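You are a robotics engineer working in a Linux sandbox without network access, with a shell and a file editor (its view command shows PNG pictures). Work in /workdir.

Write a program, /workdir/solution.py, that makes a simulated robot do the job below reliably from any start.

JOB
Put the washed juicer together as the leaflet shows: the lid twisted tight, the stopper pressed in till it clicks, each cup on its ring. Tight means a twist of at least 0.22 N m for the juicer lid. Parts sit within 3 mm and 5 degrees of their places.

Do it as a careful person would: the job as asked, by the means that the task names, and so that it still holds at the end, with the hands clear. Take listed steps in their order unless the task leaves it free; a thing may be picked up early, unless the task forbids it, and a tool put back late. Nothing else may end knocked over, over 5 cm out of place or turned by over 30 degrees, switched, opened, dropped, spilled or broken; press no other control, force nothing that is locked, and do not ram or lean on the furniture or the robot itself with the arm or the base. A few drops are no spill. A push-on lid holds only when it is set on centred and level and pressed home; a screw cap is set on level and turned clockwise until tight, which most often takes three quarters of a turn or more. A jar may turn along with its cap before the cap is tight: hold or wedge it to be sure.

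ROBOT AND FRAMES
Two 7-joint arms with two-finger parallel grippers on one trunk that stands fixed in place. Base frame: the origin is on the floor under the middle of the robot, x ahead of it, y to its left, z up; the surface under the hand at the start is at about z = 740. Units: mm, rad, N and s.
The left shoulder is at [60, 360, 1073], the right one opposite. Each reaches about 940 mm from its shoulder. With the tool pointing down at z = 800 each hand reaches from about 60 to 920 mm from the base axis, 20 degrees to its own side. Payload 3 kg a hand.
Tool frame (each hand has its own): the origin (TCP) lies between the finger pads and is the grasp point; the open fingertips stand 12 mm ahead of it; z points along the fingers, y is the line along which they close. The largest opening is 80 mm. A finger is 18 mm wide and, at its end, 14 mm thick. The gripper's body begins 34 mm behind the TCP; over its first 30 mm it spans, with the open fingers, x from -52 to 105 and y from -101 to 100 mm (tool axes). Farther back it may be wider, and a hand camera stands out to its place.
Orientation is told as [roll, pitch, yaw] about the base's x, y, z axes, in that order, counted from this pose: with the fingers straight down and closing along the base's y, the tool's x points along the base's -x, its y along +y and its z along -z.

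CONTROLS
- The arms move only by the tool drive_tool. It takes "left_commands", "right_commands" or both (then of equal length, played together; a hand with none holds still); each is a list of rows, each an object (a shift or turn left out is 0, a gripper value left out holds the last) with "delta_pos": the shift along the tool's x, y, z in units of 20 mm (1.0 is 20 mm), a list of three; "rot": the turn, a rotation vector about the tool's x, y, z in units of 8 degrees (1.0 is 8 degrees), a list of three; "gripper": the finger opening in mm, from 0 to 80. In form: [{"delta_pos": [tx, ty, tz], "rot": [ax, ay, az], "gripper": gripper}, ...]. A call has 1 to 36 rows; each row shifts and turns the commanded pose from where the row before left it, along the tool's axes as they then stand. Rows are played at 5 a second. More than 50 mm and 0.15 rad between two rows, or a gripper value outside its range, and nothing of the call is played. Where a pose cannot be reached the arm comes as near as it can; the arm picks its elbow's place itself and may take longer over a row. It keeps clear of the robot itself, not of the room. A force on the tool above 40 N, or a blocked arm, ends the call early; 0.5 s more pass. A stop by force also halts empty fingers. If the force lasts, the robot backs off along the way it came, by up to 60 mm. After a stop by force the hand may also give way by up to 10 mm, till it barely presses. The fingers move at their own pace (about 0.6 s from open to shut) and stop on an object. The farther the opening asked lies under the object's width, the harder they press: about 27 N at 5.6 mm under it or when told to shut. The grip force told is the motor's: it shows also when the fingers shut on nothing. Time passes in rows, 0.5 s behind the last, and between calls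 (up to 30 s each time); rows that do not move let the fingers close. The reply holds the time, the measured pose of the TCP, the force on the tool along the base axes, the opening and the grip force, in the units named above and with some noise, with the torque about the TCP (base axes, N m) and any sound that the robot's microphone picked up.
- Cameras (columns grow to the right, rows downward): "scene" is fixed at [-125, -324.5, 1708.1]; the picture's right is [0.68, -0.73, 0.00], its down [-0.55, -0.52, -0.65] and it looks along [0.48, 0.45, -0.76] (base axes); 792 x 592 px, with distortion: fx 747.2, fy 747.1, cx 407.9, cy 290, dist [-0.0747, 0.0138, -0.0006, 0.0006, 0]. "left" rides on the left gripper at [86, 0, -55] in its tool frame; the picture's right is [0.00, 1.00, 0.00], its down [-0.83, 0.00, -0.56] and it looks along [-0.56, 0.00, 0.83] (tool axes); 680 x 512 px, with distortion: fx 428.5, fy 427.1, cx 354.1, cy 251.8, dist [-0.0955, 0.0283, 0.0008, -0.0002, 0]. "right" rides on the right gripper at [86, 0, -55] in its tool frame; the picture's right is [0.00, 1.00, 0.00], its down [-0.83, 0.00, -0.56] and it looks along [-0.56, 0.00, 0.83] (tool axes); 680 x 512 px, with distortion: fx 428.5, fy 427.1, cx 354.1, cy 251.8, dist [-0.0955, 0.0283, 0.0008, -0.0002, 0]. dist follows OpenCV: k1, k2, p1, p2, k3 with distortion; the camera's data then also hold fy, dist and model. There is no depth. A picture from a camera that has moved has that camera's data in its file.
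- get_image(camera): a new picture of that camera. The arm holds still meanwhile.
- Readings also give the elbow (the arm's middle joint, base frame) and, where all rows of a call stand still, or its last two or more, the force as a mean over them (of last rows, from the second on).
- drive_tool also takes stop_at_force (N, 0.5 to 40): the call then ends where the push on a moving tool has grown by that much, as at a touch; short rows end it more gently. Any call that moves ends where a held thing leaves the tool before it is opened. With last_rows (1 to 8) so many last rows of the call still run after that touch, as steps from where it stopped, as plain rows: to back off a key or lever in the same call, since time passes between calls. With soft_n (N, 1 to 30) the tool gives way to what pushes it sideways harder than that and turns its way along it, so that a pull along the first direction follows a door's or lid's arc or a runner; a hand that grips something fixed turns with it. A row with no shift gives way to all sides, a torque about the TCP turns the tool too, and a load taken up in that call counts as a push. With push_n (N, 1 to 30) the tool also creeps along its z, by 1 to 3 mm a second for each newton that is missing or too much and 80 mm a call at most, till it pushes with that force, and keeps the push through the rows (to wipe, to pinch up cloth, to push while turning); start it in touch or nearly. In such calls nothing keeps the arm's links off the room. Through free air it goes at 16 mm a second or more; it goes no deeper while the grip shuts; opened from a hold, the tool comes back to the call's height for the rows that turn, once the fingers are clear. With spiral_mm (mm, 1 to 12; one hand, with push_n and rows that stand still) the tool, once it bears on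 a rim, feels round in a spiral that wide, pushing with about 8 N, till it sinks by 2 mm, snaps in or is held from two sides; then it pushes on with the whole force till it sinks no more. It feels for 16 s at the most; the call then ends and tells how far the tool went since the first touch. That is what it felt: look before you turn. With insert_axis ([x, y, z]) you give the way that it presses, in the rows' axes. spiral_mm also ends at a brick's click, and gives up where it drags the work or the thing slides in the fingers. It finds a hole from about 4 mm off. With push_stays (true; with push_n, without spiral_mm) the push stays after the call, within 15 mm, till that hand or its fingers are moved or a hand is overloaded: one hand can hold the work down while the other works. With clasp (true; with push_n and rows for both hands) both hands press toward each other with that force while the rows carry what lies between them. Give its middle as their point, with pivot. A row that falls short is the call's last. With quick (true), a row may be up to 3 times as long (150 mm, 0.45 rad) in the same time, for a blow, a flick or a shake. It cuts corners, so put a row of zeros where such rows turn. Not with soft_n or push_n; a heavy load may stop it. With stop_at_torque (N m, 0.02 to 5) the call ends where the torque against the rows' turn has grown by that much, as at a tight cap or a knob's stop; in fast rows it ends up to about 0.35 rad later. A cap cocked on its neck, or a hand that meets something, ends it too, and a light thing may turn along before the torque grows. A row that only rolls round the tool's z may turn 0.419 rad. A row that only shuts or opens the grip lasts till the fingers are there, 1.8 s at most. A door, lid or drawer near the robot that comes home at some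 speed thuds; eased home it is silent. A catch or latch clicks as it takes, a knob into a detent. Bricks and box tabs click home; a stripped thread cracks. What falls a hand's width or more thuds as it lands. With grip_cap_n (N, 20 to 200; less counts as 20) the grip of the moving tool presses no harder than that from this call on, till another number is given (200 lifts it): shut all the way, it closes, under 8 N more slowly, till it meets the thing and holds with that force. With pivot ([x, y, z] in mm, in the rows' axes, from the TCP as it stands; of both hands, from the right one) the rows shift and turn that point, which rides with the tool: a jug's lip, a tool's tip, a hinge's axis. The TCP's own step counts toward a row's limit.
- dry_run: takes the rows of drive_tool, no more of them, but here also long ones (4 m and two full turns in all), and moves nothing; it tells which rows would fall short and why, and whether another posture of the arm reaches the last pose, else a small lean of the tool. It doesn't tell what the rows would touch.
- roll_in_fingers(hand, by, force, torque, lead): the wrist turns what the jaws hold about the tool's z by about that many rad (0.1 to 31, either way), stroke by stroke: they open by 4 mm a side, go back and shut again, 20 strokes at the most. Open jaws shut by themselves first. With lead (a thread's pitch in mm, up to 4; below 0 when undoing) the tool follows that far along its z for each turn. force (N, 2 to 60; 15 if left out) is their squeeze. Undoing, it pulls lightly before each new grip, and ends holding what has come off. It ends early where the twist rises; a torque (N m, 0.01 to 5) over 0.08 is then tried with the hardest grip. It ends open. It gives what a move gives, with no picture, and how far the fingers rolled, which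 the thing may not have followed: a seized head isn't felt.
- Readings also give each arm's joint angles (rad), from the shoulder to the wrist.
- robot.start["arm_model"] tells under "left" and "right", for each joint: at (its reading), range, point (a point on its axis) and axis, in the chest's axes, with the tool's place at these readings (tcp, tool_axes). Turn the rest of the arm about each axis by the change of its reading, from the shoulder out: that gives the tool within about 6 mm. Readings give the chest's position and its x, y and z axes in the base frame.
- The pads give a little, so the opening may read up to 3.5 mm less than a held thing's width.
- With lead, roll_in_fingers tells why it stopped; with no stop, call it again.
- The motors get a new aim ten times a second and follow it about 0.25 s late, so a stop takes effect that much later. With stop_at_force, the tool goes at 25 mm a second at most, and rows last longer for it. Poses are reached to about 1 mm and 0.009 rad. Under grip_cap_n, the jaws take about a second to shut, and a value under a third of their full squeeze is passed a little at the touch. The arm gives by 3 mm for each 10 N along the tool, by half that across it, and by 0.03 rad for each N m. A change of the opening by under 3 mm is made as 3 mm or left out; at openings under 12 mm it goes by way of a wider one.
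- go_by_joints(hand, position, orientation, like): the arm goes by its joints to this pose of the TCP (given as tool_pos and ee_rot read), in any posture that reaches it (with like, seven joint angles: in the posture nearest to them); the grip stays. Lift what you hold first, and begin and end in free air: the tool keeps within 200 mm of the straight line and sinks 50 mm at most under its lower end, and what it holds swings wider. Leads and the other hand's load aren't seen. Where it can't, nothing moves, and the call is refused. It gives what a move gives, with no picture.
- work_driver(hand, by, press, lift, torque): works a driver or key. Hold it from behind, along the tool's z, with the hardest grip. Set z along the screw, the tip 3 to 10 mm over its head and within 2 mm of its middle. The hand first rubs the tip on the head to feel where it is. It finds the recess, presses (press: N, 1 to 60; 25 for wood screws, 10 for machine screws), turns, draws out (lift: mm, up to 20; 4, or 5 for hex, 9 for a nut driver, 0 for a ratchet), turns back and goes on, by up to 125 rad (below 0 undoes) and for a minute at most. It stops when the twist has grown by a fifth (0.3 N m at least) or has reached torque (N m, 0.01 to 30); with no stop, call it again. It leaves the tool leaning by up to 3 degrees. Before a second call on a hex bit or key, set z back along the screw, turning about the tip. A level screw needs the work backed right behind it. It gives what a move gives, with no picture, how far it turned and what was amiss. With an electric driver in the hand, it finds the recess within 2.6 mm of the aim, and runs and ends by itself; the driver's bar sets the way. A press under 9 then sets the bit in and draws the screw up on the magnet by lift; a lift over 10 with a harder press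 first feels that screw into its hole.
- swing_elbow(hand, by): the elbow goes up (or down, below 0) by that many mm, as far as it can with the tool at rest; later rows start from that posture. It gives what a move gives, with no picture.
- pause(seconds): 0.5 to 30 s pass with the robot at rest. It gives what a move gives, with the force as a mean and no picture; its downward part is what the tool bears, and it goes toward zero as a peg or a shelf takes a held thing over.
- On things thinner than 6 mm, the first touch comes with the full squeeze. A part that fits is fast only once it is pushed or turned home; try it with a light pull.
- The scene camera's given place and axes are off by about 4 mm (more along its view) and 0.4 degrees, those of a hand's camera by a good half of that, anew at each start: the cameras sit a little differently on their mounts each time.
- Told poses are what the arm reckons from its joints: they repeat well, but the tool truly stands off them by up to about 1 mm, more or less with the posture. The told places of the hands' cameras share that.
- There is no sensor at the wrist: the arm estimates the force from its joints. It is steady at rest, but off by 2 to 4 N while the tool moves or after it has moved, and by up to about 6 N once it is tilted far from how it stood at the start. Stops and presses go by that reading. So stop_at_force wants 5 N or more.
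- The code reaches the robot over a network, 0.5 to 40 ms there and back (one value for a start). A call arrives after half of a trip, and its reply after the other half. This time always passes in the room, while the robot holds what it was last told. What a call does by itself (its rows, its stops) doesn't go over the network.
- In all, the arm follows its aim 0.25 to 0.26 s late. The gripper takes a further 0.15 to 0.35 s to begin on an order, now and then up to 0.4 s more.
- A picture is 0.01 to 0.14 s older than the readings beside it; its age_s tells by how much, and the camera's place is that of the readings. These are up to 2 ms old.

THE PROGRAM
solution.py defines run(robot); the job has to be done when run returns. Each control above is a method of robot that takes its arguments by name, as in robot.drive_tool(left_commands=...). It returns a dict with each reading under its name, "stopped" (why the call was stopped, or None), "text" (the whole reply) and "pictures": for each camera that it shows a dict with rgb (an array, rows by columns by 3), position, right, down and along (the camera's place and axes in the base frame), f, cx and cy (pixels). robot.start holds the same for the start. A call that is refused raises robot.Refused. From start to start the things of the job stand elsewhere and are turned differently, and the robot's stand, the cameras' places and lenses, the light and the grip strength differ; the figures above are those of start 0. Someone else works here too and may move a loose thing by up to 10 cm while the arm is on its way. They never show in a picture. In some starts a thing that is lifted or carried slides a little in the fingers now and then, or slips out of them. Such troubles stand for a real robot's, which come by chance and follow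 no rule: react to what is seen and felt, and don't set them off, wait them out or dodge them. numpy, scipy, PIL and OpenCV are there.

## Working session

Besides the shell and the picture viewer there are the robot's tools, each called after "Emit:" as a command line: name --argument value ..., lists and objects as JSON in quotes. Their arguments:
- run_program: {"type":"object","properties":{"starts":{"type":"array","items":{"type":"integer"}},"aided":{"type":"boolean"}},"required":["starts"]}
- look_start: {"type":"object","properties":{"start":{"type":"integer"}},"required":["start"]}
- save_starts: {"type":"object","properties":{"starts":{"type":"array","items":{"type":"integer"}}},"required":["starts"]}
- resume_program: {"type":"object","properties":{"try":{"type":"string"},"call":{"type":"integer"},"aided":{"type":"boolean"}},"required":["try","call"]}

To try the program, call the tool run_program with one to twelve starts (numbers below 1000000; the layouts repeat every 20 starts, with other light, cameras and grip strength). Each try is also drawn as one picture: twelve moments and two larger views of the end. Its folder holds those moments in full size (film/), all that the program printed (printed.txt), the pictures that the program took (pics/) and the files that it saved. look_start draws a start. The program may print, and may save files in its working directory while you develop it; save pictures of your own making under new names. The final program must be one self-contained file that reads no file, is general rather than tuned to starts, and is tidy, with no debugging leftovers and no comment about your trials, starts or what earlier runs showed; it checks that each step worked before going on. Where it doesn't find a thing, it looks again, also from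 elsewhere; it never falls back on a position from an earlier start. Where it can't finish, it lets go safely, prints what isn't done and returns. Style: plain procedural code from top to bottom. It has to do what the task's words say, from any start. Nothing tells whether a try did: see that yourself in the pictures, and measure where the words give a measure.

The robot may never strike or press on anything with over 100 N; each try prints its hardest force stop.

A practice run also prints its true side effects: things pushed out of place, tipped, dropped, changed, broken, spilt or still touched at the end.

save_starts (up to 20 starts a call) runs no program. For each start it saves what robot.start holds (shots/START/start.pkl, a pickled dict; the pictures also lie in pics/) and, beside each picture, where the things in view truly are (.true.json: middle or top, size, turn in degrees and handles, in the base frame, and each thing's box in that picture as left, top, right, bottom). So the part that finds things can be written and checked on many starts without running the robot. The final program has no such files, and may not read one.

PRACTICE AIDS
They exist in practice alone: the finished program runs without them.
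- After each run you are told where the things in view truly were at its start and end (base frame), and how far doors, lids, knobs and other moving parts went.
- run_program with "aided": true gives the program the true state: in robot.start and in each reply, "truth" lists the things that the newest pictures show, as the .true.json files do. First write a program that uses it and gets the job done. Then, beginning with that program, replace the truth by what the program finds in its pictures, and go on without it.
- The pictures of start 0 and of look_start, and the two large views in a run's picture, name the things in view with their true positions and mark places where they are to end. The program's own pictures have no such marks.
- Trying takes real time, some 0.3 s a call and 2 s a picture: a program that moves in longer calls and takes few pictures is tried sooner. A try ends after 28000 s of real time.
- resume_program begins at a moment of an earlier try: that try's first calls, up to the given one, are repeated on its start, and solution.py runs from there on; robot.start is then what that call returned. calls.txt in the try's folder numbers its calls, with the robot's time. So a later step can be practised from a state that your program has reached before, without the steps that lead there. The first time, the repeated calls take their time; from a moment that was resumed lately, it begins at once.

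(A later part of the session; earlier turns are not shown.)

View /workdir/runs/048_start252/film.png

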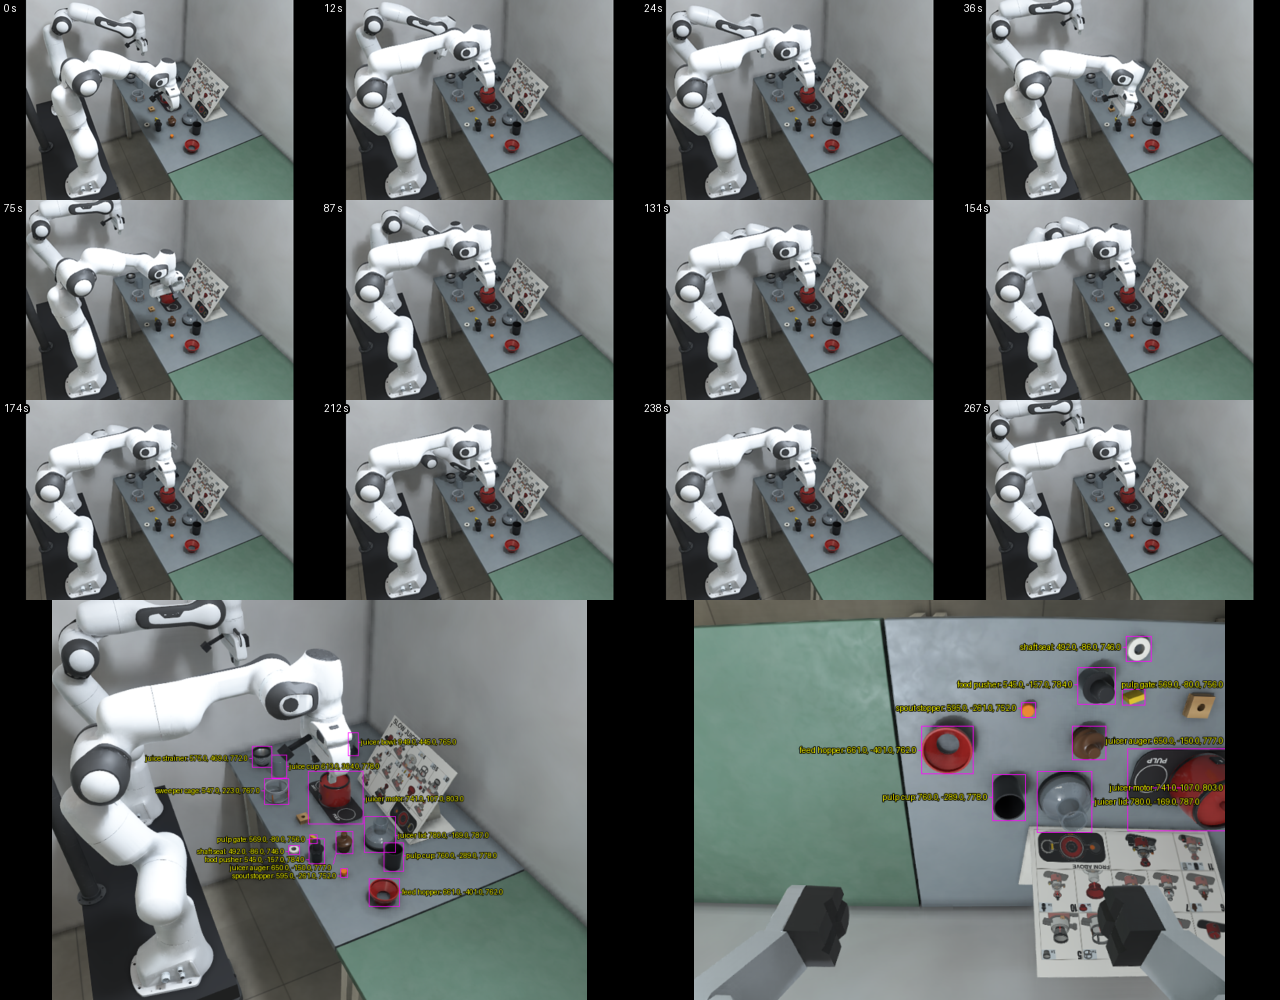

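```bash
cd /workdir; cat src/a_head.py src/e_arms.py
```

```text
"""Puts the slow juicer together in the order of its leaflet.

Lengths are in mm and angles in rad. The place of a thing is a 4 x 4 matrix with its origin in the
middle of the thing's foot. The pose of a hand is [x, y, z, roll, pitch, yaw], as the robot reads it.
"""
from itertools import product

import cv2
import numpy as np
from scipy.ndimage import map_coordinates
from scipy.spatial.transform import Rotation

TABLE = 740.0
HANDS = ('left', 'right')
UP = np.array([0.0, 0.0, 1.0])
DEG = np.pi / 180
FALLEN = 30 * DEG
TOOL_DOWN = np.diag([-1.0, 1.0, -1.0])

where = {}      # name: place in the base frame, for each thing that is not in a hand
held = {}       # hand: (name, place in the tool frame)
mount = {}      # camera: correction of its place
state = {}      # the robot, its last readings, the work area and the parts on the motor so far
rng = np.random.default_rng(0)


class Trouble(Exception):
    """A step did not work out."""


# ---------------------------------------------------------------- geometry

def unit(v):
    return v / np.maximum(np.linalg.norm(v, axis=-1, keepdims=True), 1e-9)


def heading(angle):
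    return np.array([np.cos(angle), np.sin(angle), 0.0])


def wrap(angle, period=2 * np.pi):
    return (angle + period / 2) % period - period / 2


def frame(position, rotation=np.eye(3)):
    place = np.eye(4)
    place[:3, :3], place[:3, 3] = rotation, position
    return place


def upright(position, yaw=0.0):
    return frame(position, Rotation.from_rotvec(yaw * UP).as_matrix())


def yaw_of(place):
    return np.arctan2(place[1, 0], place[0, 0])


def tilt_of(place):
    return np.arccos(np.clip(place[2, 2], -1, 1))


def carry(place, points):
    return points @ place[:3, :3].T + place[:3, 3]


def local(place, points):
    return (points - place[:3, 3]) @ place[:3, :3]


def shifted(twist, pivot):
    """The motion that turns by twist[3:] about the pivot and shifts by twist[:3]."""
    turn = Rotation.from_rotvec(twist[3:]).as_matrix()
    return frame(pivot - turn @ pivot + twist[:3], turn)


def tool_axes(poses):
    return Rotation.from_euler('xyz', np.asarray(poses)[..., 3:]).as_matrix() @ TOOL_DOWN


def tool_frame(pose):
    return frame(pose[:3], tool_axes(pose))


# ---------------------------------------------------------------- arms

SIDE = {'left': 1, 'right': -1}
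OTHER = {'left': 'right', 'right': 'left'}
PARKED = {hand: np.array([480, 360 * SIDE[hand], 1260, 0, 0, 0.0]) for hand in HANDS}
JOINT_LOW = np.array([-2.7, -1.6, -1.0, 0.2, -2.7, 0.12, -3.5])
JOINT_HIGH = np.array([1.2, 1.6, 1.0, 3.02, 2.7, 3.0, 1.93])


def posture(hand, poses):
    """For poses of a hand, with the elbow up: joint angles, wrist, elbow, the arm's stretch and the forearm's axis."""
    side, axes = SIDE[hand], tool_axes(poses.reshape(-1, 6)).reshape(*poses.shape[:-1], 3, 3)
    shoulder, z = np.array([60, 360 * side, 1073.0]), axes[..., 2]
    upper, fore = np.hypot(316, 82.5), np.hypot(384, 82.5)

    def angle(a, b, about):
        return np.arctan2((np.cross(a, b) * about).sum(-1), (a * b).sum(-1))

    def swung(by):
        return np.sin(by)[..., None] * out + np.cos(by)[..., None] * UP

    flange = poses[..., :3] - 207 * z
    along = unit((flange - shoulder) * [1, 1, 0]) - 0.5 * UP
    for _ in range(8):
        offset = unit(along - (along * z).sum(-1, keepdims=True) * z)
        wrist = flange - 88 * offset
        stretch, out = np.linalg.norm(wrist - shoulder, axis=-1), unit((wrist - shoulder) * [1, 1, 0])
        dip = np.arccos((wrist - shoulder)[..., 2] / stretch)
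        rise = dip - np.arccos(np.clip((upper ** 2 + stretch ** 2 - fore ** 2) / (2 * upper * stretch), -1, 1))
        fall = dip + np.arccos(np.clip((fore ** 2 + stretch ** 2 - upper ** 2) / (2 * fore * stretch), -1, 1))
        fall += np.arctan2(82.5, 384)
        along = swung(fall)
    lean = rise - np.arctan2(82.5, 316)
    joints = np.stack([-side * np.arctan2(out[..., 1], out[..., 0]), lean, 0 * lean, fall - lean,
                       -side * angle(np.cross(UP, out), unit(np.cross(along, z)), along),
                       np.arccos(np.clip((along * z).sum(-1), -1, 1)),
                       wrap(np.pi / 4 - side * angle(offset, -axes[..., 0], z)) - np.pi / 4], -1)
    return joints, wrist, shoulder + upper * swung(rise), stretch, along


def strain(hand, poses):
    """A cost for poses that are near the end of the arm's range; infinite beyond it."""
    joints, _, _, stretch, _ = posture(hand, poses)
    room = np.minimum(joints - JOINT_LOW, JOINT_HIGH - joints).min(-1)
    cost = 0.03 * np.maximum(stretch - 640, 0) ** 2 + 600 * np.maximum(0.35 - room, 0) ** 2
    return np.where((room > 0) & (stretch < 712), cost, np.inf)


def unwound(hand, poses, last_joint=-np.pi / 4):
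    """The same poses with the yaw counted so that the last joint is within half a turn of an angle."""
    poses = np.array(poses, float)
    middle = np.arctan2(poses[..., 1] - 360 * SIDE[hand], poses[..., 0] - 60) + SIDE[hand] * last_joint
    poses[..., 5] = middle + wrap(poses[..., 5] - middle)
    return poses


def moved(pose, offset):
    return pose + np.append(offset, [0, 0, 0])


def pose_from(hand, tools):
    angles = Rotation.from_matrix(tools[..., :3, :3] @ TOOL_DOWN).as_euler('xyz')
    return unwound(hand, np.concatenate([tools[..., :3, 3], angles], -1))


def act(control, **arguments):
    reply = getattr(state['robot'], control)(**arguments)
    if 'left_tool_pos' in reply:
        state['readings'] = reply
        state['snapped'] |= 'heard: snap' in reply['text']
    return reply


def drive(hand, rows, **options):
    return act('drive_tool', **{hand + '_commands': rows}, **options)


def reading(hand, name):
    return state['readings'][hand + '_' + name]


def pose_of(hand):
    return unwound(hand, [*reading(hand, 'tool_pos'), *reading(hand, 'ee_rot')], reading(hand, 'joint angles')[6])


def between(a, b, step, turn):
    count = int(max(np.linalg.norm((b - a)[:3]) / step, np.linalg.norm((b - a)[3:]) / turn)) + 1
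    return np.linspace(a, b, count + 1)


def rows_through(hand, poses, step=40.0, turn=0.13):
    """Rows that lead from where the hand is through the poses, with a halt at each corner."""
    rows, last = [], pose_of(hand)
    for pose in poses:
        way = between(last, pose, step, turn)
        axes = tool_axes(way)
        rows += [{}] if rows else []
        for i in range(len(way) - 1):
            rows.append({'delta_pos': ((way[i + 1] - way[i])[:3] @ axes[i] / 20).tolist(),
                         'rot': (Rotation.from_matrix(axes[i].T @ axes[i + 1]).as_rotvec() / (8 * DEG)).tolist()})
        last = pose
    return rows


def move(hand, *poses, step=40.0, turn=0.13, **options):
    """Moves through the poses in straight lines; gives the last reply."""
    rows = rows_through(hand, poses, step, turn)
    for first in range(0, len(rows), 36):
        reply = drive(hand, rows[first:first + 36], **options)
        if reply['stopped'] or 'out of reach' in reply['text']:
            break
    return reply


def feel(hand, pose, step=5.0, force=6.0):
    """Moves slowly toward a pose till something is touched; gives the way that is left. As the force
    reading is noisy, a stop counts as a touch only if a second push gets no farther."""
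    left = np.inf
    for _ in range(5):
        stopped = move(hand, pose, step=step, stop_at_force=force)['stopped']
        before, left = left, np.linalg.norm((pose - pose_of(hand))[:3])
        if not stopped or left < 4.5 or before - left < 1.5:
            break
    check_hold(hand)
    return left


def nudge(hand, up):
    """Raises the aim of the hand, or lowers it; against something that gives a steady push."""
    drive(hand, rows_through(hand, [moved(pose_of(hand), up * UP)], 15) + [{}])


def check_hold(hand):
    """Makes sure that the load of a hand is still in it. A weak grip is read again after a while."""
    def empty():
        return reading(hand, 'grip_width') < 1.2 or reading(hand, 'finger_force') < 1.5

    if hand in held and empty() and act('pause', seconds=1.5) and empty():
        name, inside = held.pop(hand)
        state['lost'][name] = (tool_frame(pose_of(hand)) @ inside)[:3, 3]
        raise Trouble('the %s is not in the %s hand' % (name, hand))


def set_grip(hand, opening):
    if abs(reading(hand, 'grip_width') - opening) > 1:
        drive(hand, [{'gripper': float(opening)}])


def look(hand):
    picture = act('get_image', camera=hand)['pictures'][hand]
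    return make_view(picture, hand, tool_frame(pose_of(hand)), reading(hand, 'grip_width'))


# ---------------------------------------------------------------- keeping clear

def hand_balls(opening):
    """Balls that enclose the hand, as rows of x, y, z and radius in the tool frame."""
    finger = ((6.5, 7, 9, 3), (3, 7, 5, 7), (3, 7, -2, 7), (3, 8, -9, 8), (3, 11, -17, 10), (3, 14, -26, 12))
    parts = [(a * x, b * (opening / 2 + y), z, r) for x, y, z, r in finger for a in (1, -1) for b in (1, -1)]
    parts += [(x, y, -46, 12) for x in (-10, 10) for y in np.linspace(-91, 91, 13)]
    parts += [(0, y, -78, 33) for y in np.linspace(-73, 73, 5)]
    parts += [(-38, 0, -60, 20), (86, -5, -66, 19), (86, 5, -66, 19), (55, 0, -82, 14), (0, -60, -127, 36),
              (0, 0, -135, 50), (0, 0, -175, 54), (0, 0, -207, 64)]
    return np.array(parts, float)


def balls(hand, poses, opening, load=None):
    """Centres and radii of balls that enclose the hand, its load, a (name, place in the tool), and the
    forearm, which reaches the wrist by a plate on its inner side."""
    parts, axes = hand_balls(opening), tool_axes(poses)
    if load:
        skin = SHAPES[load[0]]['skin']
        parts = np.vstack([parts, [(*point, 2) for point in carry(load[1], skin[::len(skin) // 90 + 1])]])
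    _, wrist, elbow, _, along = posture(hand, poses)
    inward = SIDE[hand] * unit(np.cross(axes[..., 2], along))
    arm = [wrist + share * (elbow - wrist) for share in np.linspace(0, 1, 6)]
    arm += [wrist - back * along + out * inward for back, out in ((0, 85), (70, 85), (140, 75), (210, 50))]
    centres = poses[:, None, :3] + np.einsum('pij,bj->pbi', axes, parts[:, :3])
    return np.concatenate([centres, np.stack(arm, 1)], 1), np.append(parts[:, 3], [64] * 6 + [48, 42, 42, 48])


def clearance(hand, poses, opening, things, other, load=None):
    """For each pose: the room to the table, the other arm, the left wall and each thing, and how far
    the hand sticks out of the area in which the things were found, beyond which there may be more walls."""
    centres, radii = balls(hand, poses, opening, load)
    theirs, their_radii = balls(OTHER[hand], other[None], 80)
    mine, large = radii > 15, their_radii > 15
    apart = np.linalg.norm(centres[:, mine, None] - theirs[0, large], axis=-1) - radii[mine, None] - their_radii[large]
    room = [(centres[..., 2] - radii).min(1) - TABLE, apart.min((1, 2)) - 10,
            state['wall'] - (centres[..., 1] + radii).max(1)]
    for name, place in things:
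        points = local(place, centres)
        gaps = np.linalg.norm(points - SHAPES[name]['middle'], axis=-1) - SHAPES[name]['reach']
        near = gaps < radii + 30
        gaps[near] = gap(name, points[near])
        room.append((gaps - radii).min(1))
    left, right, back = state['area']
    beyond = np.maximum.reduce([centres[..., 1] - left, right - centres[..., 1], centres[..., 0] - back]) + radii
    return np.stack(room, 1), np.maximum(beyond.max(1), 0)


def smooth(hand, poses):
    """Whether the arm can follow each row of poses without a leap of its joints."""
    leaps = abs(np.diff(posture(hand, poses)[0], axis=-2)).max((-1, -2))
    return np.isfinite(strain(hand, poses[..., 1:, :])).all(-1) & (leaps < 0.6)


def routes(hand, goal):
    """Clear ways to a pose, each up or down, across, and up or down, the best first. A hand that leans
    may straighten on the way. Those that come near the other arm or stick out of the work area are
    left till last."""
    start = pose_of(hand)
    around = (reading(hand, 'grip_width'), scene(), pose_of(OTHER[hand]), held.get(hand))
    ends, stuck_out = clearance(hand, np.array([start, goal]), *around)
    margins = [110, 12, min(12, *ends[:, 2] - 3)] + [12] * len(where)
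    halfway = (start + goal)[:2] / 2
    hubs = [halfway, [480, 200 * SIDE[hand]], [0.5 * min(start[0], goal[0]) + 180, halfway[1]]]
    choices, doubtful = [], []
    for z in [start[2], goal[2], *np.arange(min(start[2], goal[2], 980) + 20, 1200, 30)]:
        for lean in (1, 0) if abs(np.append(start[3:5], goal[3:5])).max() > 20 * DEG else [1]:
            a, b = [np.array([*pose[:2], z, *pose[3:5] * lean, pose[5]]) for pose in (start, goal)]
            bends = [[a, np.append(hub, a[2:]), np.append(hub, last[2:]), last]
                     for hub in hubs for last in (b, moved(b, max(goal[2] - z, 0) * UP))]
            for way in [[a, b]] + bends:
                length = sum(np.linalg.norm((q - p)[:3]) for p, q in zip([start, *way], [*way, goal]))
                choices.append((length + 0.2 * abs(z - 1020) + 40 * len(way) - 100 * lean, way))
    for _, way in sorted(choices, key=lambda choice: choice[0]):
        legs = [between(start, way[0], 15, 0.12), np.vstack([between(p, q, 15, 0.12) for p, q in zip(way, way[1:])]),
                between(way[-1], goal, 15, 0.12)]
        poses = np.vstack(legs)
        if not smooth(hand, poses[np.isfinite(strain(hand, poses)).argmax():]):
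            continue
        room, beyond = clearance(hand, poses, *around)
        first, last = [np.minimum(end, 2) - 1.5 + np.minimum(25 * abs(leg - pose)[:, 3:].max(1, keepdims=True), 11)
                       for end, leg, pose in zip(ends, legs[::2], (start, goal))]
        short = (np.vstack([first, *[margins] * len(legs[1]), last]) - room).max(0)
        doubt = max(short[1], beyond.max() - stuck_out.max() - 8)
        corners = [*way, goal]
        if np.delete(short, 1).max() <= 0:
            if doubt <= 0:
                yield corners
            elif doubt < 60:
                doubtful.append((doubt, corners))
    yield from [corners for _, corners in sorted(doubtful, key=lambda entry: entry[0])]


def in_reach(hand, poses):
    rows = [row for row in rows_through(hand, poses, 150, 0.5) if row]
    return 'fall short' not in state['robot'].dry_run(**{hand + '_commands': rows[:36]})['text']


def untwist(hand):
    """As an arm moves, its first and third joints wind up against each other and its elbow leans out,
    to where there may be a wall. This turns them back, if the hand is in free air."""
    pose, before = pose_of(hand), np.inf
    room = clearance(hand, pose[None], reading(hand, 'grip_width'), scene(), pose_of(OTHER[hand]), held.get(hand))[0]
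    for _ in range(4 if room.min() > 20 else 0):
        joints = np.array(reading(hand, 'joint angles'))
        winding = joints[2] - 0.58 * posture(hand, pose)[0][0] - 0.1
        if not 0.25 < abs(winding) < before - 0.05:
            return
        before, joints[:3] = abs(winding), joints[:3] + np.clip(winding, -0.6, 0.6) * np.array([1, 0, -1])
        try:
            act('go_by_joints', hand=hand, position=pose[:3].tolist(), orientation=wrap(pose[3:]).tolist(),
                like=joints.tolist())
        except state['robot'].Refused:
            return
        check_hold(hand)


def clear_way(hand, goal):
    """The corners of a clear way to a pose that the arm can follow, or None."""
    return next((way for _, way in zip(range(12), routes(hand, unwound(hand, goal))) if in_reach(hand, way)), None)


def follow(hand, way):
    """Takes a hand along a way, in stages that are the shorter the more the forearm has to roll. Where
    it is stopped, it goes one stage back."""
    for corner in way:
        if abs((corner - pose_of(hand)) * [1, 1, 1, 100, 100, 100]).max() > 2.5:
            stages = between(pose_of(hand), corner, 230, 2.4)
            roll = np.ptp(posture(hand, between(stages[0], corner, 30, 0.15))[0][:, 4])
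            stages = np.linspace(stages[0], corner, max(len(stages), int(roll / 0.6) + 2))
            for before, stage in zip(stages, stages[1:]):
                stopped = move(hand, stage)['stopped']
                check_hold(hand)
                if stopped or np.linalg.norm((pose_of(hand) - stage)[:3]) > 12:
                    move(hand, before, step=20, turn=0.07)
                    raise Trouble('the %s hand was stopped on its way' % hand)
                untwist(hand)


def travel(hand, goal):
    way = clear_way(hand, goal)
    if not way:
        raise Trouble('no clear way for the %s hand' % hand)
    follow(hand, way)


def park(hand):
    if abs(pose_of(hand) - PARKED[hand]).max() > 5:
        travel(hand, PARKED[hand])
```

```bash
cd /workdir; cat src/f_plan.py
```

```text
# ---------------------------------------------------------------- choosing hands and grips

def grip(*waists, pitch=0, play=13.0, shut=0.0):
    """How a part is held. A waist is (z, width, back, out): the fingers shut at the height z, where the
    part is so wide, on its axis or on a wall that is so far out, and the TCP stays back from that spot.
    The first waist and the pitch serve to seat the part, the others to pick it up when it has fallen;
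    one that is as wide as the part is high stands for a hold by its two ends. The fingers are told to
    shut to the opening given, and let go by opening by the play."""
    return dict(waists=waists, pitch=pitch, play=play, shut=shut)


GRIPS = {
    'bowl': grip((40, 3, 0, 48.25)),
    'seal': grip((8, 33.5, 10, 0), play=5.5, shut=32.5),
    'cage': grip((51.5, 4, 9, 43.4), (3.5, 4, 9, 43.4)),
    'strainer': grip((59.5, 3, 9, 37.8), (3, 54.5, 8, 0)),
    'auger': grip((66, 22, 6, 0), (68, 22, 7, 0), (39, 55, 0, 0)),
    'lid': grip((81, 49, 0, 0), play=18.0),
    'gate': grip((26.3, 27, 9, 0), (21, 27, 5, 0), (21, 10, 7, 0), (10, 27, 5, 0), (16, 32, 5, 0), pitch=-15),
    'stopper': grip((16.8, 22, 8.5, 0), (18.5, 22, 8.5, 0), (2.5, 11.6, 9, 0), pitch=-15, play=16.0),
    'hopper': grip((41.5, 3, 9, 42.9), (6, 58, 8, 0)),
    'pusher': grip((76, 28, 6, 0), (24, 38, 0, 0)),
    'pulp cup': grip((63, 59, 0, 0), (15, 55, 0, 0), pitch=55, play=17.0),
    'juice cup': grip((63, 59, 0, 0), (15, 55, 0, 0), pitch=55, play=17.0),
}
WIDER = 21.0
NOT_STANDING = 700.0
ROOMY, TIGHT = 'roomy', 'tight'
GRAZE = -2.5

# In the order of the leaflet: the part on which it sits, its x and z there, the height over its seat
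# at which it is clear of everything, and the one at which it is about to enter a narrow fit.
SEATS = {
    'bowl': ('motor', 0, 95, 60, 14),
    'seal': ('motor', 0, 95.3, 65, 36),
    'cage': ('bowl', 0, 4, 75, 52),
    'strainer': ('bowl', 0, 4, 85, 22),
    'auger': ('motor', 0, 108, 85, 30),
    'lid': ('bowl', 0, 40, 75, 17),
    'gate': ('bowl', 82.2, 13, 50, 22),
    'stopper': ('bowl', -88.5, 18, 45, 17),
    'hopper': ('lid', 0, 83, 45, 17),
    'pusher': ('lid', 0, 52.5, 100, 50),
    'pulp cup': ('motor', 100, 6.3, 30, 4),
    'juice cup': ('motor', -100, 6.3, 30, 4),
}


def seat(name):
    base, x, z = SEATS[name][:3]
    return (where[base] if base in state['built'] else seat(base)) @ frame([x, 0, z])


def foot_of(name, place):
    return carry(place, SHAPES[name]['skin'])[:, 2].min()


def raised(name, place):
    """Whether a part at a place is on the juicer."""
    return foot_of(name, place) > TABLE + (4 if 'cup' in name else 9)


def scene_at(name):
    """The other things as they will stand when it is the turn of this part."""
    earlier = set(list(SEATS)[:list(SEATS).index(name)]) - set(state['built'])
    return [(other, seat(other) if other in earlier else place) for other, place in scene(name)]


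def way_for(purpose, name, pose):
    """The poses by which a hand comes to 'take' a part, to 'leave' it on the table or to 'seat' it.
    Cups slide in from the side, under the outlets."""
    if purpose == 'take':
        return [moved(pose, -75 * tool_axes(pose)[:, 2]), pose]
    high, low = [moved(pose, lift * UP) for lift in (SEATS[name][3:] if purpose == 'seat' else (45, 12))]
    if purpose == 'seat' and 'cup' in name:
        return [moved(high, 55 * heading(pose[5])), moved(low, 55 * heading(pose[5])), low, pose]
    return [high, low, pose]


def rate(purpose, hand, name, poses, opening, things, least=1.5):
    """A cost for each pose: for strain, for lack of room, and for reaching across."""
    ways = np.array([[moved(way[0], 40 * UP), *way] for way in [way_for(purpose, name, pose) for pose in poses]])
    ways = np.concatenate([ways, (ways[:, 1:] + ways[:, :-1]) / 2], 1)
    room, beyond = clearance(hand, ways.reshape(-1, 6), min(opening, 80), things, PARKED[OTHER[hand]])
    room, beyond = room.reshape(*ways.shape[:2], -1).min(1), beyond.reshape(ways.shape[:2]).max(1)
    weights = [0.3, 1, 1] + [0.2 if other == name else 1 for other, _ in things]
    costs = strain(hand, ways).max(1) + np.maximum(16 - room, 0) ** 2 @ weights + 4 * beyond + 0.3 * beyond ** 2
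    costs += 4 * wrap(poses[:, 5]) ** 2 + 0.002 * np.maximum(-SIDE[hand] * poses[:, 1], 0) ** 2
    costs += 1500 * ~smooth(hand, np.linspace(ways[:, 1], moved(ways[:, 1], 160 * UP) * [1, 1, 1, 0, 0, 1], 12, axis=1))
    return np.where((room[:, 3:].min(1) > least) & (room[:, :3].min(1) > 0.5), costs, np.inf)


def lowest(tools, opening):
    """How far down the hand reaches from each of its places."""
    parts = hand_balls(opening)
    return (tools[:, 2, :3] @ parts[:, :3].T - parts[:, 3]).min(1) + tools[:, 2, 3]


def holds(name, place, waist, spare):
    """The ways to hold a part by a waist with the hand above it, as rows of (pitch, side, shift, turn), and
    the tool's places in the part's own frame. Spare holds serve only to move a part on the table; the
    tight ones among them may be off its middle."""
    (z, width, back, out), tilt = waist, tilt_of(place)
    pitches = [GRIPS[name]['pitch']] if not spare else range(-170, 171, 5) if tilt > FALLEN else range(-40, 31, 10)
    turns, endwise = range(0, 360, 180 if name == 'gate' and not spare else 15), width == SHAPES[name]['height']
    ways = np.array(list(product([0] if endwise else pitches, (1, -1) if out or endwise else [0],
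                                 (-6, 0, 6) if spare == TIGHT else [0], turns)))
    level = wrap(np.arctan2(place[2, 1], place[2, 0]), 15 * DEG) * (FALLEN < tilt < np.pi - FALLEN)
    angles = ways[:, [1, 0, 3]] * [90 * endwise, 1, 1] * DEG + [0, 0, level]
    axes = Rotation.from_euler('xyz', angles).as_matrix() @ TOOL_DOWN
    tools = np.tile(np.eye(4), (len(ways), 1, 1))
    tools[:, :3, :3] = axes
    tools[:, :3, 3] = z * UP + ways[:, 2:3] * axes[..., 0] + out * ways[:, 1:2] * axes[..., 1] - back * axes[..., 2]
    _, slope, lean = (place @ tools)[:, 2, :3].T
    fitting = (-lean > np.cos(62 * DEG)) & (abs(slope) < np.sin((17 if spare else 25) * DEG))
    ways, tools, lean = ways[fitting], tools[fitting], lean[fitting]
    if tilt > FALLEN:
        too_low = max(foot_of(name, place), TABLE) + 2 - lowest(place @ tools, width + WIDER)
        tools[:, :3, 3] += (np.maximum(too_low, 0) / lean)[:, None] * tools[:, :3, 2]
    return ways, tools


def spare_costs(ways, tools, width):
    """Costs of spare holds: it is best if the part can be set down standing without the hand meeting the table."""
    room, pitch = lowest(tools, width), abs(ways[:, 0])
    standing = 0.3 * np.maximum(16 - room, 0) ** 2 + 8 * np.maximum(pitch - 55, 0)
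    return np.where((room > 1.5) & (pitch <= 80), standing, NOT_STANDING + 6 * pitch)


def pad_costs(name, tools, width):
    """Costs of holds on a fallen part: the pads must shut on the waist alone, and each cover enough of it."""
    parts = hand_balls(width + 2)
    pad = np.array(list(product(range(-8, 9, 2), [max(width / 2 - 1.5, 0)], range(-9, 12, 2))))
    pads = np.array([pad, pad * [1, -1, 1]])
    covered = (gap(name, np.array([carry(tool, pads) for tool in tools])) < 0).sum(2).min(1)
    free = (gap(name, np.array([carry(tool, parts[:, :3]) for tool in tools])) - parts[:, 3]).min(1) > -1.5
    return np.where(free & (covered > 5), 600 / (covered + 1), np.inf)


def options(purpose, name, place, things, spare=None, limit=np.inf):
    """The cost and the best pose for each way to hold a part at a place, by (hand, waist, pitch, side,
    shift, turn). Holds that cost more than the limit in themselves are left out."""
    period, x, fallen, found = SHAPES[name]['period'], SEATS[name][1], tilt_of(place) > FALLEN, {}
    for waist in GRIPS[name]['waists'][:None if spare and fallen else 1]:
        ways, tools = holds(name, place, waist, spare)
        own = 200 * wrap(ways[:, 3] * DEG, np.pi / 2) ** 2 * (name == 'gate') + 5 * abs(ways[:, 2])
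        if spare and len(ways):
            own += spare_costs(ways, tools, waist[1]) + (pad_costs(name, tools, waist[1]) if fallen else 0)
        ways, tools, own = ways[own < limit], tools[own < limit], own[own < limit]
        for hand in HANDS if len(ways) else ():
            poses = pose_from(hand, place @ tools)
            opening = waist[1] + (WIDER if purpose == 'take' else GRIPS[name]['play'])
            least = GRAZE if spare == TIGHT else -1 if raised(name, place) else 1.5
            costs = own + rate(purpose, hand, name, poses, opening, things + [(name, place)], least)
            if spare:
                costs += 100 * poses[:, 4] ** 2 + 1500 * poses[:, 3] ** 2
            if purpose == 'seat':
                best_yaw = yaw_of(place) + ((0 if x * GRIPS[name]['pitch'] > 0 else np.pi) if x else np.pi / 2)
                costs += 60 * wrap(poses[:, 5] - best_yaw, 2 * np.pi if x else np.pi) ** 2
            for (*way, turn), cost, pose in zip(ways.tolist(), costs, poses):
                key = (hand, waist, *way, turn % round(period / DEG) if period else 0)
                cost += 150 * state['failed'].count((name, key))
                if cost < found.get(key, (np.inf,))[0]:
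                    found[key] = (cost, pose)
    return found


def cheapest(takes, seats=None):
    """The cheapest hold to take a part that, if seats are given, also serves to seat it; or None."""
    costs = {key: takes[key][0] + (seats[key][0] if seats else 0) for key in takes if seats is None or key in seats}
    return min(costs, key=costs.get) if costs else None


def spare_take(name, place, things, spare=ROOMY, limit=np.inf):
    """The cost, hold and pose of the easiest way to take a part from among the things."""
    takes = options('take', name, place, things, spare, limit)
    key = cheapest(takes)
    return (takes[key][0], key, takes[key][1]) if key else (np.inf, None, None)


def free_spots(name):
    """Places on the table, among the places where the things were found, the roomiest first."""
    hull, chosen = state['table'], []
    (x0, y0), (x1, y1) = hull.min(0), hull.max(0)
    spots = np.array([(x, y, TABLE) for x in np.arange(x0, x1, 20) for y in np.arange(y0, y1, 20)
                      if cv2.pointPolygonTest(hull, (float(x), float(y)), False) > 0])
    room = [gap(other, local(place, spots + 3 * UP)) for other, place in scene(name)]
    room += [np.linalg.norm(spots - spot, axis=1) - 20 for spot in state['blocked']]
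    room = np.min(room, 0) - SHAPES[name]['radius']
    for k in np.argsort(0.03 * np.linalg.norm(spots[:, :2] - [480, 0], axis=1) - np.minimum(room, 70)):
        if room[k] > np.clip(room.max() - 15, 4, 20) and all(np.linalg.norm(spots[k] - spot) > 50 for spot in chosen):
            chosen.append(spots[k])
    return chosen[:40]


def plans_to_leave(hand, stance, rest):
    """Plans to let the load of a hand go in a stance, from which it comes to rest on the table, each as
    (cost, place, pose). From there it has to be able to go on: to its seat, or to be stood up."""
    name, inside = held[hand]
    standing, plans = tilt_of(rest) < FALLEN, []
    later = scene_at(name) if standing else scene()
    seats = options('seat', name, seat(name), later) if standing else None
    for spot in free_spots(name):
        turned = np.array([upright(spot, yaw) for yaw in np.arange(0, 360, 15) * DEG])
        poses = pose_from(hand, turned @ stance @ np.linalg.inv(inside))
        costs = rate('leave', hand, name, poses, reading(hand, 'grip_width') + GRIPS[name]['play'], scene(), 0.5)
        for k in np.argsort(costs)[:np.isfinite(costs).sum():24 if standing and not SHAPES[name]['period'] else 3]:
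            if standing:
                takes = options('take', name, turned[k], later)
                key = cheapest(takes, seats)
                then = takes[key][0] + seats[key][0] if key else np.inf
            else:
                then = min(spare_take(name, turned[k] @ rest, later, limit=NOT_STANDING)[0], 2 * NOT_STANDING)
            plans += [(costs[k] + then, turned[k] @ stance, poses[k])] if then < np.inf else []
        if sum(plan[0] < NOT_STANDING for plan in plans) > 9 or len(plans) > 100:
            break
    return plans


def plan_to_leave(hand):
    """A place on the table for the load of a hand, and the pose to leave it there: standing if that can
    be done, else as it was found, or lying, or tipped so far that it will come to lie."""
    name, inside = held[hand]
    pitch, endwise = np.arctan2(inside[0, 2], -inside[2, 2]), abs(inside[1, 2]) > 0.7
    plans = plans_to_leave(hand, np.eye(4), np.eye(4)) if abs(pitch) < 83 * DEG and not endwise else []
    if not plans:
        stances = [(state['found'], state['found'])]
        for tilt in () if endwise else {max(map(abs, rest)) for rest in SHAPES[name]['rests']} - {180}:
            ideal = pitch - np.sign(pitch) * tilt * DEG
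            leans = {np.clip(ideal, low * DEG, high * DEG) for low, high in ((-15, 35), (-25, 50), (-45, 65))}
            stances += [[tool_axes([0, 0, 0, 0, angle, 0]) @ inside[:3, :3] for angle in (lean, ideal)]
                        for lean in leans if abs(lean - ideal) < 40 * DEG]
        plans = [plan for turns in stances for plan in plans_to_leave(hand, *[laid_down(name, turn) for turn in turns])]
    if not plans:
        raise Trouble('no room on the table for the ' + name)
    return min(plans, key=lambda plan: plan[0])[1:]


def plan_to_shove(name):
    """The hand, and the poses at the two ends of a push that brings a part out into the open; or None."""
    skin, foot, plans = carry(where[name], SHAPES[name]['skin']), max(foot_of(name, where[name]), TABLE), []
    middle, others = carry(where[name], SHAPES[name]['middle']), scene(name)
    turns = np.array(list(product([0], [0], [0], range(-26, 27, 13), (-25, 0, 25, 50), range(0, 360, 20)))) * DEG
    tools = np.array([tool_frame(turn) for turn in turns])
    for way in map(heading, np.arange(0, 360, 20) * DEG):
        room = [min(gap(other, local(place, skin + far * way + 2 * UP)).min() for other, place in others)
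                for far in range(0, 61, 15)]
        turns[:, :2] = (middle - (((middle - skin) @ way).max() + 19) * way - 12 * tools[:, :3, 2])[:, :2]
        turns[:, 2] = foot + 2 - lowest(tools, 8)
        for hand in HANDS if room[2] > min(room[0], 10) else ():
            first = unwound(hand, turns)
            costs = rate('take', hand, name, first, 8, scene(), GRAZE)
            for stage in (2, 4):
                first, costs, goal = first[costs < np.inf], costs[costs < np.inf], frame(15 * stage * way) @ where[name]
                inside = cv2.pointPolygonTest(state['table'], (middle + 15 * stage * way)[:2].tolist(), True)
                if not len(costs) or min(room[:stage + 1]) < min(room[0], 0) or inside < -20:
                    break
                last = moved(first, (15 * stage + 6) * way)
                costs = np.maximum(costs, rate('take', hand, name, last, 8, others, GRAZE))
                k = costs.argmin()
                plans += [(costs[k] - 4 * min(room[stage], 60), goal, hand, first[k], last[k])] * int(costs[k] < np.inf)
    plans = sorted(plans, key=lambda plan: plan[0])[:12]
    costs = [plan[0] + min(spare_take(name, plan[1], others)[0], 2 * NOT_STANDING) for plan in plans]
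    return plans[np.argmin(costs)][2:] if plans else None
```

```bash
cd /workdir; cat src/h_job.py
```

```text
# ---------------------------------------------------------------- taking and putting

# How far, and in which direction from the hand's heading, a part that catches is tried off its seat.
RETRIES = [(0, 0), (0, 0), (1.2, 180), (1.2, 0), (2.4, 180), (2.4, 0), (1.2, 90), (1.2, 270), (3.6, 180), (3.6, 0),
           (2.2, 70), (2.2, 250)]


def settle(hand, pose):
    """Makes a short move to a pose, and a second one if the arm has stuck short of it."""
    for _ in range(2):
        if np.linalg.norm((pose - pose_of(hand))[:3]) > 0.35 or abs(pose - pose_of(hand))[3:].max() > 0.008:
            move(hand, pose, step=15)
    check_hold(hand)


def centre_on(hand, name, pose, close=False):
    """Looks at a part that is to be taken, and moves the pose for that with it. From close by, the
    fingers may hide too much of it."""
    old = where[name]
    spreads = [leeway(name, old, 2.0, 2.0), leeway(name, old, 5.0, 8.0)]
    quality, place = best_fit([look(hand)], name, old, spreads, carry(old, SHAPES[name]['middle']))
    if close and quality < 0.36 and tilt_of(old) > FALLEN:
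        return pose
    if quality < 0.3 or np.linalg.norm(carry(place - old, SHAPES[name]['middle'])) > 10:
        lose(name)
        raise Trouble('the %s is not where it was' % name)
    if tilt_of(old) < 2 * DEG:
        place[2, 3] = old[2, 3]
    where[name] = place
    return pose_from(hand, place @ np.linalg.inv(old) @ tool_frame(pose))


def reach_for(name, hand, pose, width):
    """Brings the open fingers round a part; gives the pose in which they are to shut."""
    park(OTHER[hand])
    set_grip(hand, min(width + WIDER, 80))
    travel(hand, way_for('take', name, pose)[0])
    pose = centre_on(hand, name, pose)
    move(hand, moved(pose, -45 * tool_axes(pose)[:, 2]), step=15, stop_at_force=10)
    if feel(hand, pose) > 4.5:
        raise Trouble('something is in the way to the ' + name)
    return centre_on(hand, name, pose, close=True)


def take(name, key, pose):
    """Takes a part by a hold, and lifts it clear."""
    (hand, (_, width, _, on_wall)), hold = key[:2], GRIPS[name]
    state['failed'].append((name, key))
    pose = reach_for(name, hand, pose, width)
    settle(hand, pose)
    drive(hand, [{'gripper': width + 6}, {'gripper': hold['shut']}, {}])
    found = reading(hand, 'grip_width')
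    as_expected = any(abs(found + 1 - waist[1]) <= max(2.8, 0.09 * waist[1]) for waist in hold['waists'])
    if not (as_expected or on_wall or hold['shut']):
        set_grip(hand, min(width + WIDER, 80))
        lose(name)
        raise Trouble('the %s is not as wide as it should be' % name)
    place = where.pop(name)
    if name == 'gate' and tilt_of(place) < FALLEN:
        place = place @ upright([0, 0, 0], wrap(pose[5] + (found < 16) * np.pi / 2 - yaw_of(place), np.pi))
    held[hand], state['found'] = (name, np.linalg.inv(tool_frame(pose_of(hand))) @ place), place[:3, :3]
    check_hold(hand)
    state['failed'].pop()
    move(hand, *way_for('seat', name, pose)[-2::-1] if raised(name, place) else [moved(pose, 30 * UP)], step=12)
    check_hold(hand)


def aim(hand, place, pose):
    """The pose, near the given one, in which the hand holds its load upright at a place."""
    name, inside = held[hand]
    yaw, period = yaw_of(tool_frame(pose) @ inside), SHAPES[name]['period']
    yaw += wrap(yaw_of(place) - yaw, period) if period else 0
    return pose_from(hand, upright(place[:3, 3], yaw) @ np.linalg.inv(inside))


def back_off(hand, way):
    """Goes back along a way."""
    offset = (pose_of(hand) - way[-1]) * [1, 1, 0, 1, 1, 1]
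    move(hand, *[pose + offset for pose in way[-3::-1]], step=15, stop_at_force=12)


def let_go(hand, way):
    """Opens the fingers and backs off along the way by which the load came."""
    name, inside = held.pop(hand)
    where[name] = tool_frame(pose_of(hand)) @ inside
    set_grip(hand, min(reading(hand, 'grip_width') + GRIPS[name]['play'], 80))
    back_off(hand, way)


def set_aside(hand, in_doubt):
    """Puts the load of a hand down on the table; in doubt, it is then looked at from all sides."""
    name = held[hand][0]
    place, pose = plan_to_leave(hand)
    standing = tilt_of(place) < FALLEN
    state['blocked'].append(place[:3, 3])
    travel(hand, way_for('leave', name, pose)[0])
    if standing:
        see_load(hand, look(hand))
        pose = aim(hand, place, pose)
    way = way_for('leave', name, pose)
    settle(hand, way[0])
    move(hand, way[1], step=15, stop_at_force=10)
    if feel(hand, moved(pose, -8 * UP), step=2.5) > 14:
        raise Trouble('something is in the way on the table')
    state['blocked'].pop()
    let_go(hand, way)
    if standing and not in_doubt:
        where[name] = upright([*where[name][:2, 3], TABLE], yaw_of(where[name]))
        centre_on(hand, name, pose)
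    else:
        lose(name)
        find(name)


def shove(name, hand, first, last):
    """Pushes a part along the table with the fingertips."""
    park(OTHER[hand])
    set_grip(hand, 8)
    travel(hand, way_for('take', name, first)[0])
    if feel(hand, first) < 4.5:
        move(hand, last, step=5, stop_at_force=12)
    move(hand, way_for('take', name, pose_of(hand))[0], step=15)
    lose(name)
    find(name)


def move_on_table(name):
    """Moves a part to a better place. If there is no room to take it, moves a part that is in the way,
    or tries a tight hold, or pushes it."""
    _, key, pose = spare_take(name, where[name], scene(name))
    if not key:
        loose = [thing for thing in scene(name, *state['built']) if thing[0] in SEATS]
        for other, place in sorted(loose, key=lambda thing: np.linalg.norm((thing[1] - where[name])[:2, 3]))[:3]:
            if spare_take(name, where[name], scene(name, other))[1] and spare_take(other, place, scene(other))[1]:
                return move_on_table(other)
        _, key, pose = spare_take(name, where[name], scene(name), TIGHT)
    missed = sum(failure[0] == name for failure in state['failed'])
    push = plan_to_shove(name) if not key or missed % 3 == 2 else None
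    if push:
        state['failed'].append((name, None))
        return shove(name, *push)
    if not key:
        lose(name)
        raise Trouble('no hand can get at the ' + name)
    fallen = tilt_of(where[name]) > FALLEN
    take(name, key, pose)
    set_aside(key[0], fallen)


def fetch(name):
    """Takes a part so that it can go on its seat, after moving it on the table if it is hard to get at.
    Gives the hand and its pose for the seat."""
    for tries in range(4):
        takes, seats = options('take', name, where[name], scene(name)), options('seat', name, seat(name), scene(name))
        key = cheapest(takes, seats)
        surplus = takes[key][0] - 180 if key else np.inf
        if key and (tries or surplus < 0 or surplus < spare_take(name, where[name], scene(name))[0]):
            take(name, key, takes[key][1])
            return key[0], seats[key][1]
        move_on_table(name)
    raise Trouble('no hand can bring the %s to its seat' % name)


def line_up(hand, name, pose):
    """Sees the load and its seat in one picture; gives the pose that brings them together."""
    view = look(hand)
    see_load(hand, view)
    return aim(hand, see_seat(name, view), pose)


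def height_of_load(hand):
    name, inside = held[hand]
    return (tool_frame(pose_of(hand)) @ inside)[2, 3] - seat(name)[2, 3]


def turn_in_auger(hand):
    """Turns the auger under a light push till it drops on to the hexagon of the shaft."""
    for _ in range(18):
        if height_of_load(hand) < 8:
            return
        drive(hand, [{'rot': [0, 0, 1 / 6]}] * 3, push_n=5)
        check_hold(hand)


def lower(hand, name, way):
    """Lets the load down on to its seat; where it catches, lifts it and tries a little to one side.
    Gives the way by which it went."""
    settle(hand, way[0])
    for step in way[1:-1]:
        if feel(hand, step) > 4.5:
            raise Trouble('something is in the way of the ' + name)
    pose = way[-1]
    for far, angle in RETRIES:
        way = way_for('seat', name, line_up(hand, name, pose))
        aside = far * heading(pose[5] + angle * DEG)
        pose = moved(way[-1], aside)
        settle(hand, moved(way[-2], aside))
        for lift in np.arange(way[-2][2] - pose[2] - 8, 0, -16):
            if feel(hand, moved(pose, lift * UP), step=2.5) > 2:
                break
        else:
            feel(hand, moved(pose, -3 * UP), step=2.5)
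        if name == 'auger' and 8 < height_of_load(hand) < 17:
            turn_in_auger(hand)
            feel(hand, np.append(pose[:3] - 3 * UP, pose_of(hand)[3:]), step=2.5)
        if height_of_load(hand) < (6.5 if name in ('lid', 'stopper', 'pulp cup', 'juice cup') else 3):
            return way_for('seat', name, pose)
        move(hand, moved(pose_of(hand), (way[-2] - pose_of(hand))[2] * UP), step=10)
        check_hold(hand)
    raise Trouble('the %s does not go on to its seat' % name)


def turn_lid(hand, last_yaw):
    """Turns the lid that a hand grips clockwise, at most to a yaw; tells whether it is tight then.
    The torque reading is noisy, so it has to stay well over what is asked."""
    torques = []
    for _ in range(80):
        left = pose_of(hand)[5] - last_yaw
        if left < 6 * DEG:
            return False
        if len(torques) > 9 or not torques:
            rows = [{'rot': [0, 0, 0.42]}] * min(int(left / (3.4 * DEG)), 16)
            torques = [0.0] if drive(hand, rows, push_n=5, stop_at_torque=0.4)['stopped'] else []
        else:
            drive(hand, [{'rot': [0, 0, 0.1]}, {}, {}])
            torques.append(reading(hand, 'wrist_torque')[2])
            if torques[-1] > 0.75 or np.mean(torques[-2:]) > 0.6 or sum(torques[-6:]) > 6 * 0.48:
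                return True
    return False


def stroke_of(hand):
    """A cost, and the poses at the two ends of the longest turn that a hand can give the lid."""
    z, width = GRIPS['lid']['waists'][0][:2]
    poses = unwound(hand, [[*where['lid'][:3, 3] + z * UP, 0, 0, yaw] for yaw in np.arange(0, 360, 10) * DEG])
    poses = poses[np.argsort(poses[:, 5])]
    room, beyond = clearance(hand, poses, width + WIDER, scene('lid'), PARKED[OTHER[hand]])
    costs = np.where((room.min(1) > 12) & (beyond == 0), strain(hand, poses), np.inf)
    free = np.nonzero(costs < costs.min() + 5)[0]
    stroke = poses[max(np.split(free, np.nonzero(np.diff(free) > 1)[0] + 1), key=len)]
    if len(stroke) < 3:
        return np.inf, None, None
    return costs.min() + 5 * max(22 - len(stroke), 0), stroke[-1], stroke[0]


def tighten_lid():
    """Screws the lid down, stroke by stroke. The bowl turns along to the side of its notch; once the
    lid is tight, both are turned back to the middle."""
    hand, width = min(HANDS, key=lambda hand: stroke_of(hand)[0]), GRIPS['lid']['waists'][0][1]
    cost, first, last = stroke_of(hand)
    if cost == np.inf:
        raise Trouble('no room to turn the lid')
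    pose, tight = reach_for('lid', hand, first, width), False
    for _ in range(8):
        settle(hand, pose)
        set_grip(hand, 0)
        tight = turn_lid(hand, last[5])
        end = pose_of(hand)
        move(hand, end + [0, 0, 0, 0, 0, (4.5 if tight else 1) * DEG], turn=0.03)
        set_grip(hand, width + WIDER)
        if tight:
            break
        pose[:3] = end[:3]
        move(hand, pose, turn=0.4)
    move(hand, moved(pose_of(hand), 75 * UP), step=15, stop_at_force=12)
    where['lid'][2, 3] = seat('lid')[2, 3]
    if not tight:
        raise Trouble('the lid does not get tight')
    check_seated(hand, 'lid')


def resting(name):
    """Where a part comes to rest on its seat: the lid and the stopper are higher till they are made fast."""
    return frame({'lid': 4, 'stopper': 1.5}.get(name, 0) * UP * (name not in state['built'])) @ seat(name)


def sits(name):
    """Whether a part is on its seat. The seal only has to be on its shaft, as it is pressed down later."""
    place, ideal, period = where[name], resting(name), SHAPES[name]['period']
    off = np.linalg.norm((place - ideal)[:3, 3] * ([0.6, 0.6, 0.07] if name == 'seal' else 1))
    turn = wrap(yaw_of(place) - yaw_of(ideal), period) if period else 0
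    if off > (2.3 if 'cup' in name else 3) or max(tilt_of(place), abs(turn)) > (25 if name == 'seal' else 5) * DEG:
        return False
    where[name] = upright([*place[:2, 3], ideal[2, 3]], yaw_of(place))
    return True


def check_seated(hand, name):
    """Looks at a part that has been let go, and notes where it sits."""
    view = look(hand)
    see_seat(name, view)
    quality, where[name] = on_seat(name, resting(name), [view])
    if quality < SEEN:
        lose(name)
    if quality < SEEN or not sits(name):
        raise Trouble('the %s does not sit right' % name)


def touch_top(hand, name, pose):
    """Comes down with the fingertips on to a part that is on its seat; gives how high its top is felt."""
    axes = tool_axes(pose)
    edge = 12 * axes[:, 2] - 9 * np.sign(round(axes[2, 0], 1)) * axes[:, 0]
    pose = np.append(where[name][:3, 3] + SHAPES[name]['height'] * UP - edge, pose[3:])
    travel(hand, moved(pose, 25 * UP))
    settle(hand, moved(pose, 12 * UP))
    feel(hand, moved(pose, -4 * UP), step=1.5)
    return (pose_of(hand) - pose)[2]


def press_seal():
    """Pushes the seal down its shaft, which stands between the fingers."""
    where['seal'] = seat('seal')
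    seats = options('seat', 'seal', where['seal'], scene('seal'))
    if not seats:
        raise Trouble('no hand can get at the seal')
    key = min(seats, key=lambda key: seats[key][0] + np.linalg.norm((pose_of(key[0]) - seats[key][1])[:3]))
    hand = key[0]
    park(OTHER[hand])
    set_grip(hand, 21)
    touch_top(hand, 'seal', seats[key][1])
    nudge(hand, -3)
    high = pose_of(hand)[2] - 12 - where['seal'][2, 3] - SHAPES['seal']['height']
    nudge(hand, 60)
    if high > 3:
        raise Trouble('the seal does not go down')


def press_stopper():
    """Presses the stopper till it snaps in, while the other hand holds the far side of the bowl down."""
    presser = 'left' if where['stopper'][1, 3] > where['gate'][1, 3] else 'right'
    holder = OTHER[presser]
    park(holder)
    for hand, name in ((presser, 'stopper'), (holder, 'gate')):
        inward = (where['bowl'] - where[name])[:2, 3]
        pose = unwound(hand, [*where[name][:3, 3], 0, -15 * DEG, np.arctan2(inward[1], inward[0])])
        set_grip(hand, 0)
        if abs(touch_top(hand, name, pose)) > 4:
            raise Trouble('the top of the %s is not felt where it should be' % name)
    nudge(holder, -1)
    depth = 0
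    while not state['snapped'] and depth < 16 and reading(presser, 'ft_force')[2] < 34:
        nudge(presser, -1.5)
        depth += 1.5
    nudge(presser, depth + 25)
    nudge(holder, 25)
    if not state['snapped']:
        raise Trouble('the stopper does not click')


def put_on(name):
    state['snapped'] = False
    if not sits(name):
        hand, pose = fetch(name)
        travel(hand, way_for('seat', name, pose)[0])
        way = way_for('seat', name, line_up(hand, name, pose))
        try:
            way = lower(hand, name, way)
        except Trouble:
            back_off(hand, way)
            raise
        let_go(hand, way)
        check_seated(hand, name)
    state['built'].append(name)


def make_room(name):
    """Moves a part out from where the juicer, as it grows, would shut it in."""
    then = spare_take(name, where[name], scene_at(name))[0]
    if then > 200 and spare_take(name, where[name], scene(name))[0] <= then - 200:
        move_on_table(name)


def empty_hands():
    for hand in HANDS:
        if pose_of(hand)[2] < 1100:
            move(hand, moved(pose_of(hand), 60 * UP), step=15, stop_at_force=12)
            check_hold(hand)
    for hand in list(held):
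        set_aside(hand, True)


def put_down(hand):
    """The last resort for a load that cannot be set aside: lowers it till it touches, and lets it go."""
    top = pose_of(hand)
    feel(hand, np.array([*top[:2], TABLE + 15, *top[3:]]))
    let_go(hand, [top, top, pose_of(hand)])


def recover():
    """Gets the hands up and empty, and finds what has gone missing."""
    empty_hands()
    for name in list(state['lost']):
        find(name)


def persist(step, *arguments):
    """Does a step, and after a mishap does it again; tells whether it worked."""
    for attempt in range(8):
        try:
            if attempt:
                recover()
            step(*arguments)
            return True
        except (Trouble, state['robot'].Refused) as trouble:
            print('Trouble:', trouble)
    return False


def run(robot):
    for store in (where, held, mount, state):
        store.clear()
    state.update(robot=robot, readings=robot.start, area=(470, -470, 900), wall=np.inf, built=['motor'], failed=[],
                 blocked=[], lost={}, snapped=False)
    after = {'seal': ('press the seal down', press_seal), 'lid': ('twist the lid tight', tighten_lid),
             'stopper': ('press the stopper in', press_stopper)}
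    steps = [('find the parts', survey)] + [('get at the ' + name, make_room, name) for name in SEATS]
    for name in SEATS:
        steps.append(('put the %s on' % name, put_on, name))
        if name in after:
            steps.append(after[name])
    while steps and persist(*steps[0][1:]):
        steps.pop(0)
    state['lost'].clear()
    if held and not persist(empty_hands):
        for hand in list(held):
            persist(put_down, hand)
    for hand in HANDS:
        persist(park, hand)
    print('Not done: ' + ', '.join(step[0] for step in steps) if steps else 'The juicer is put together.')
```

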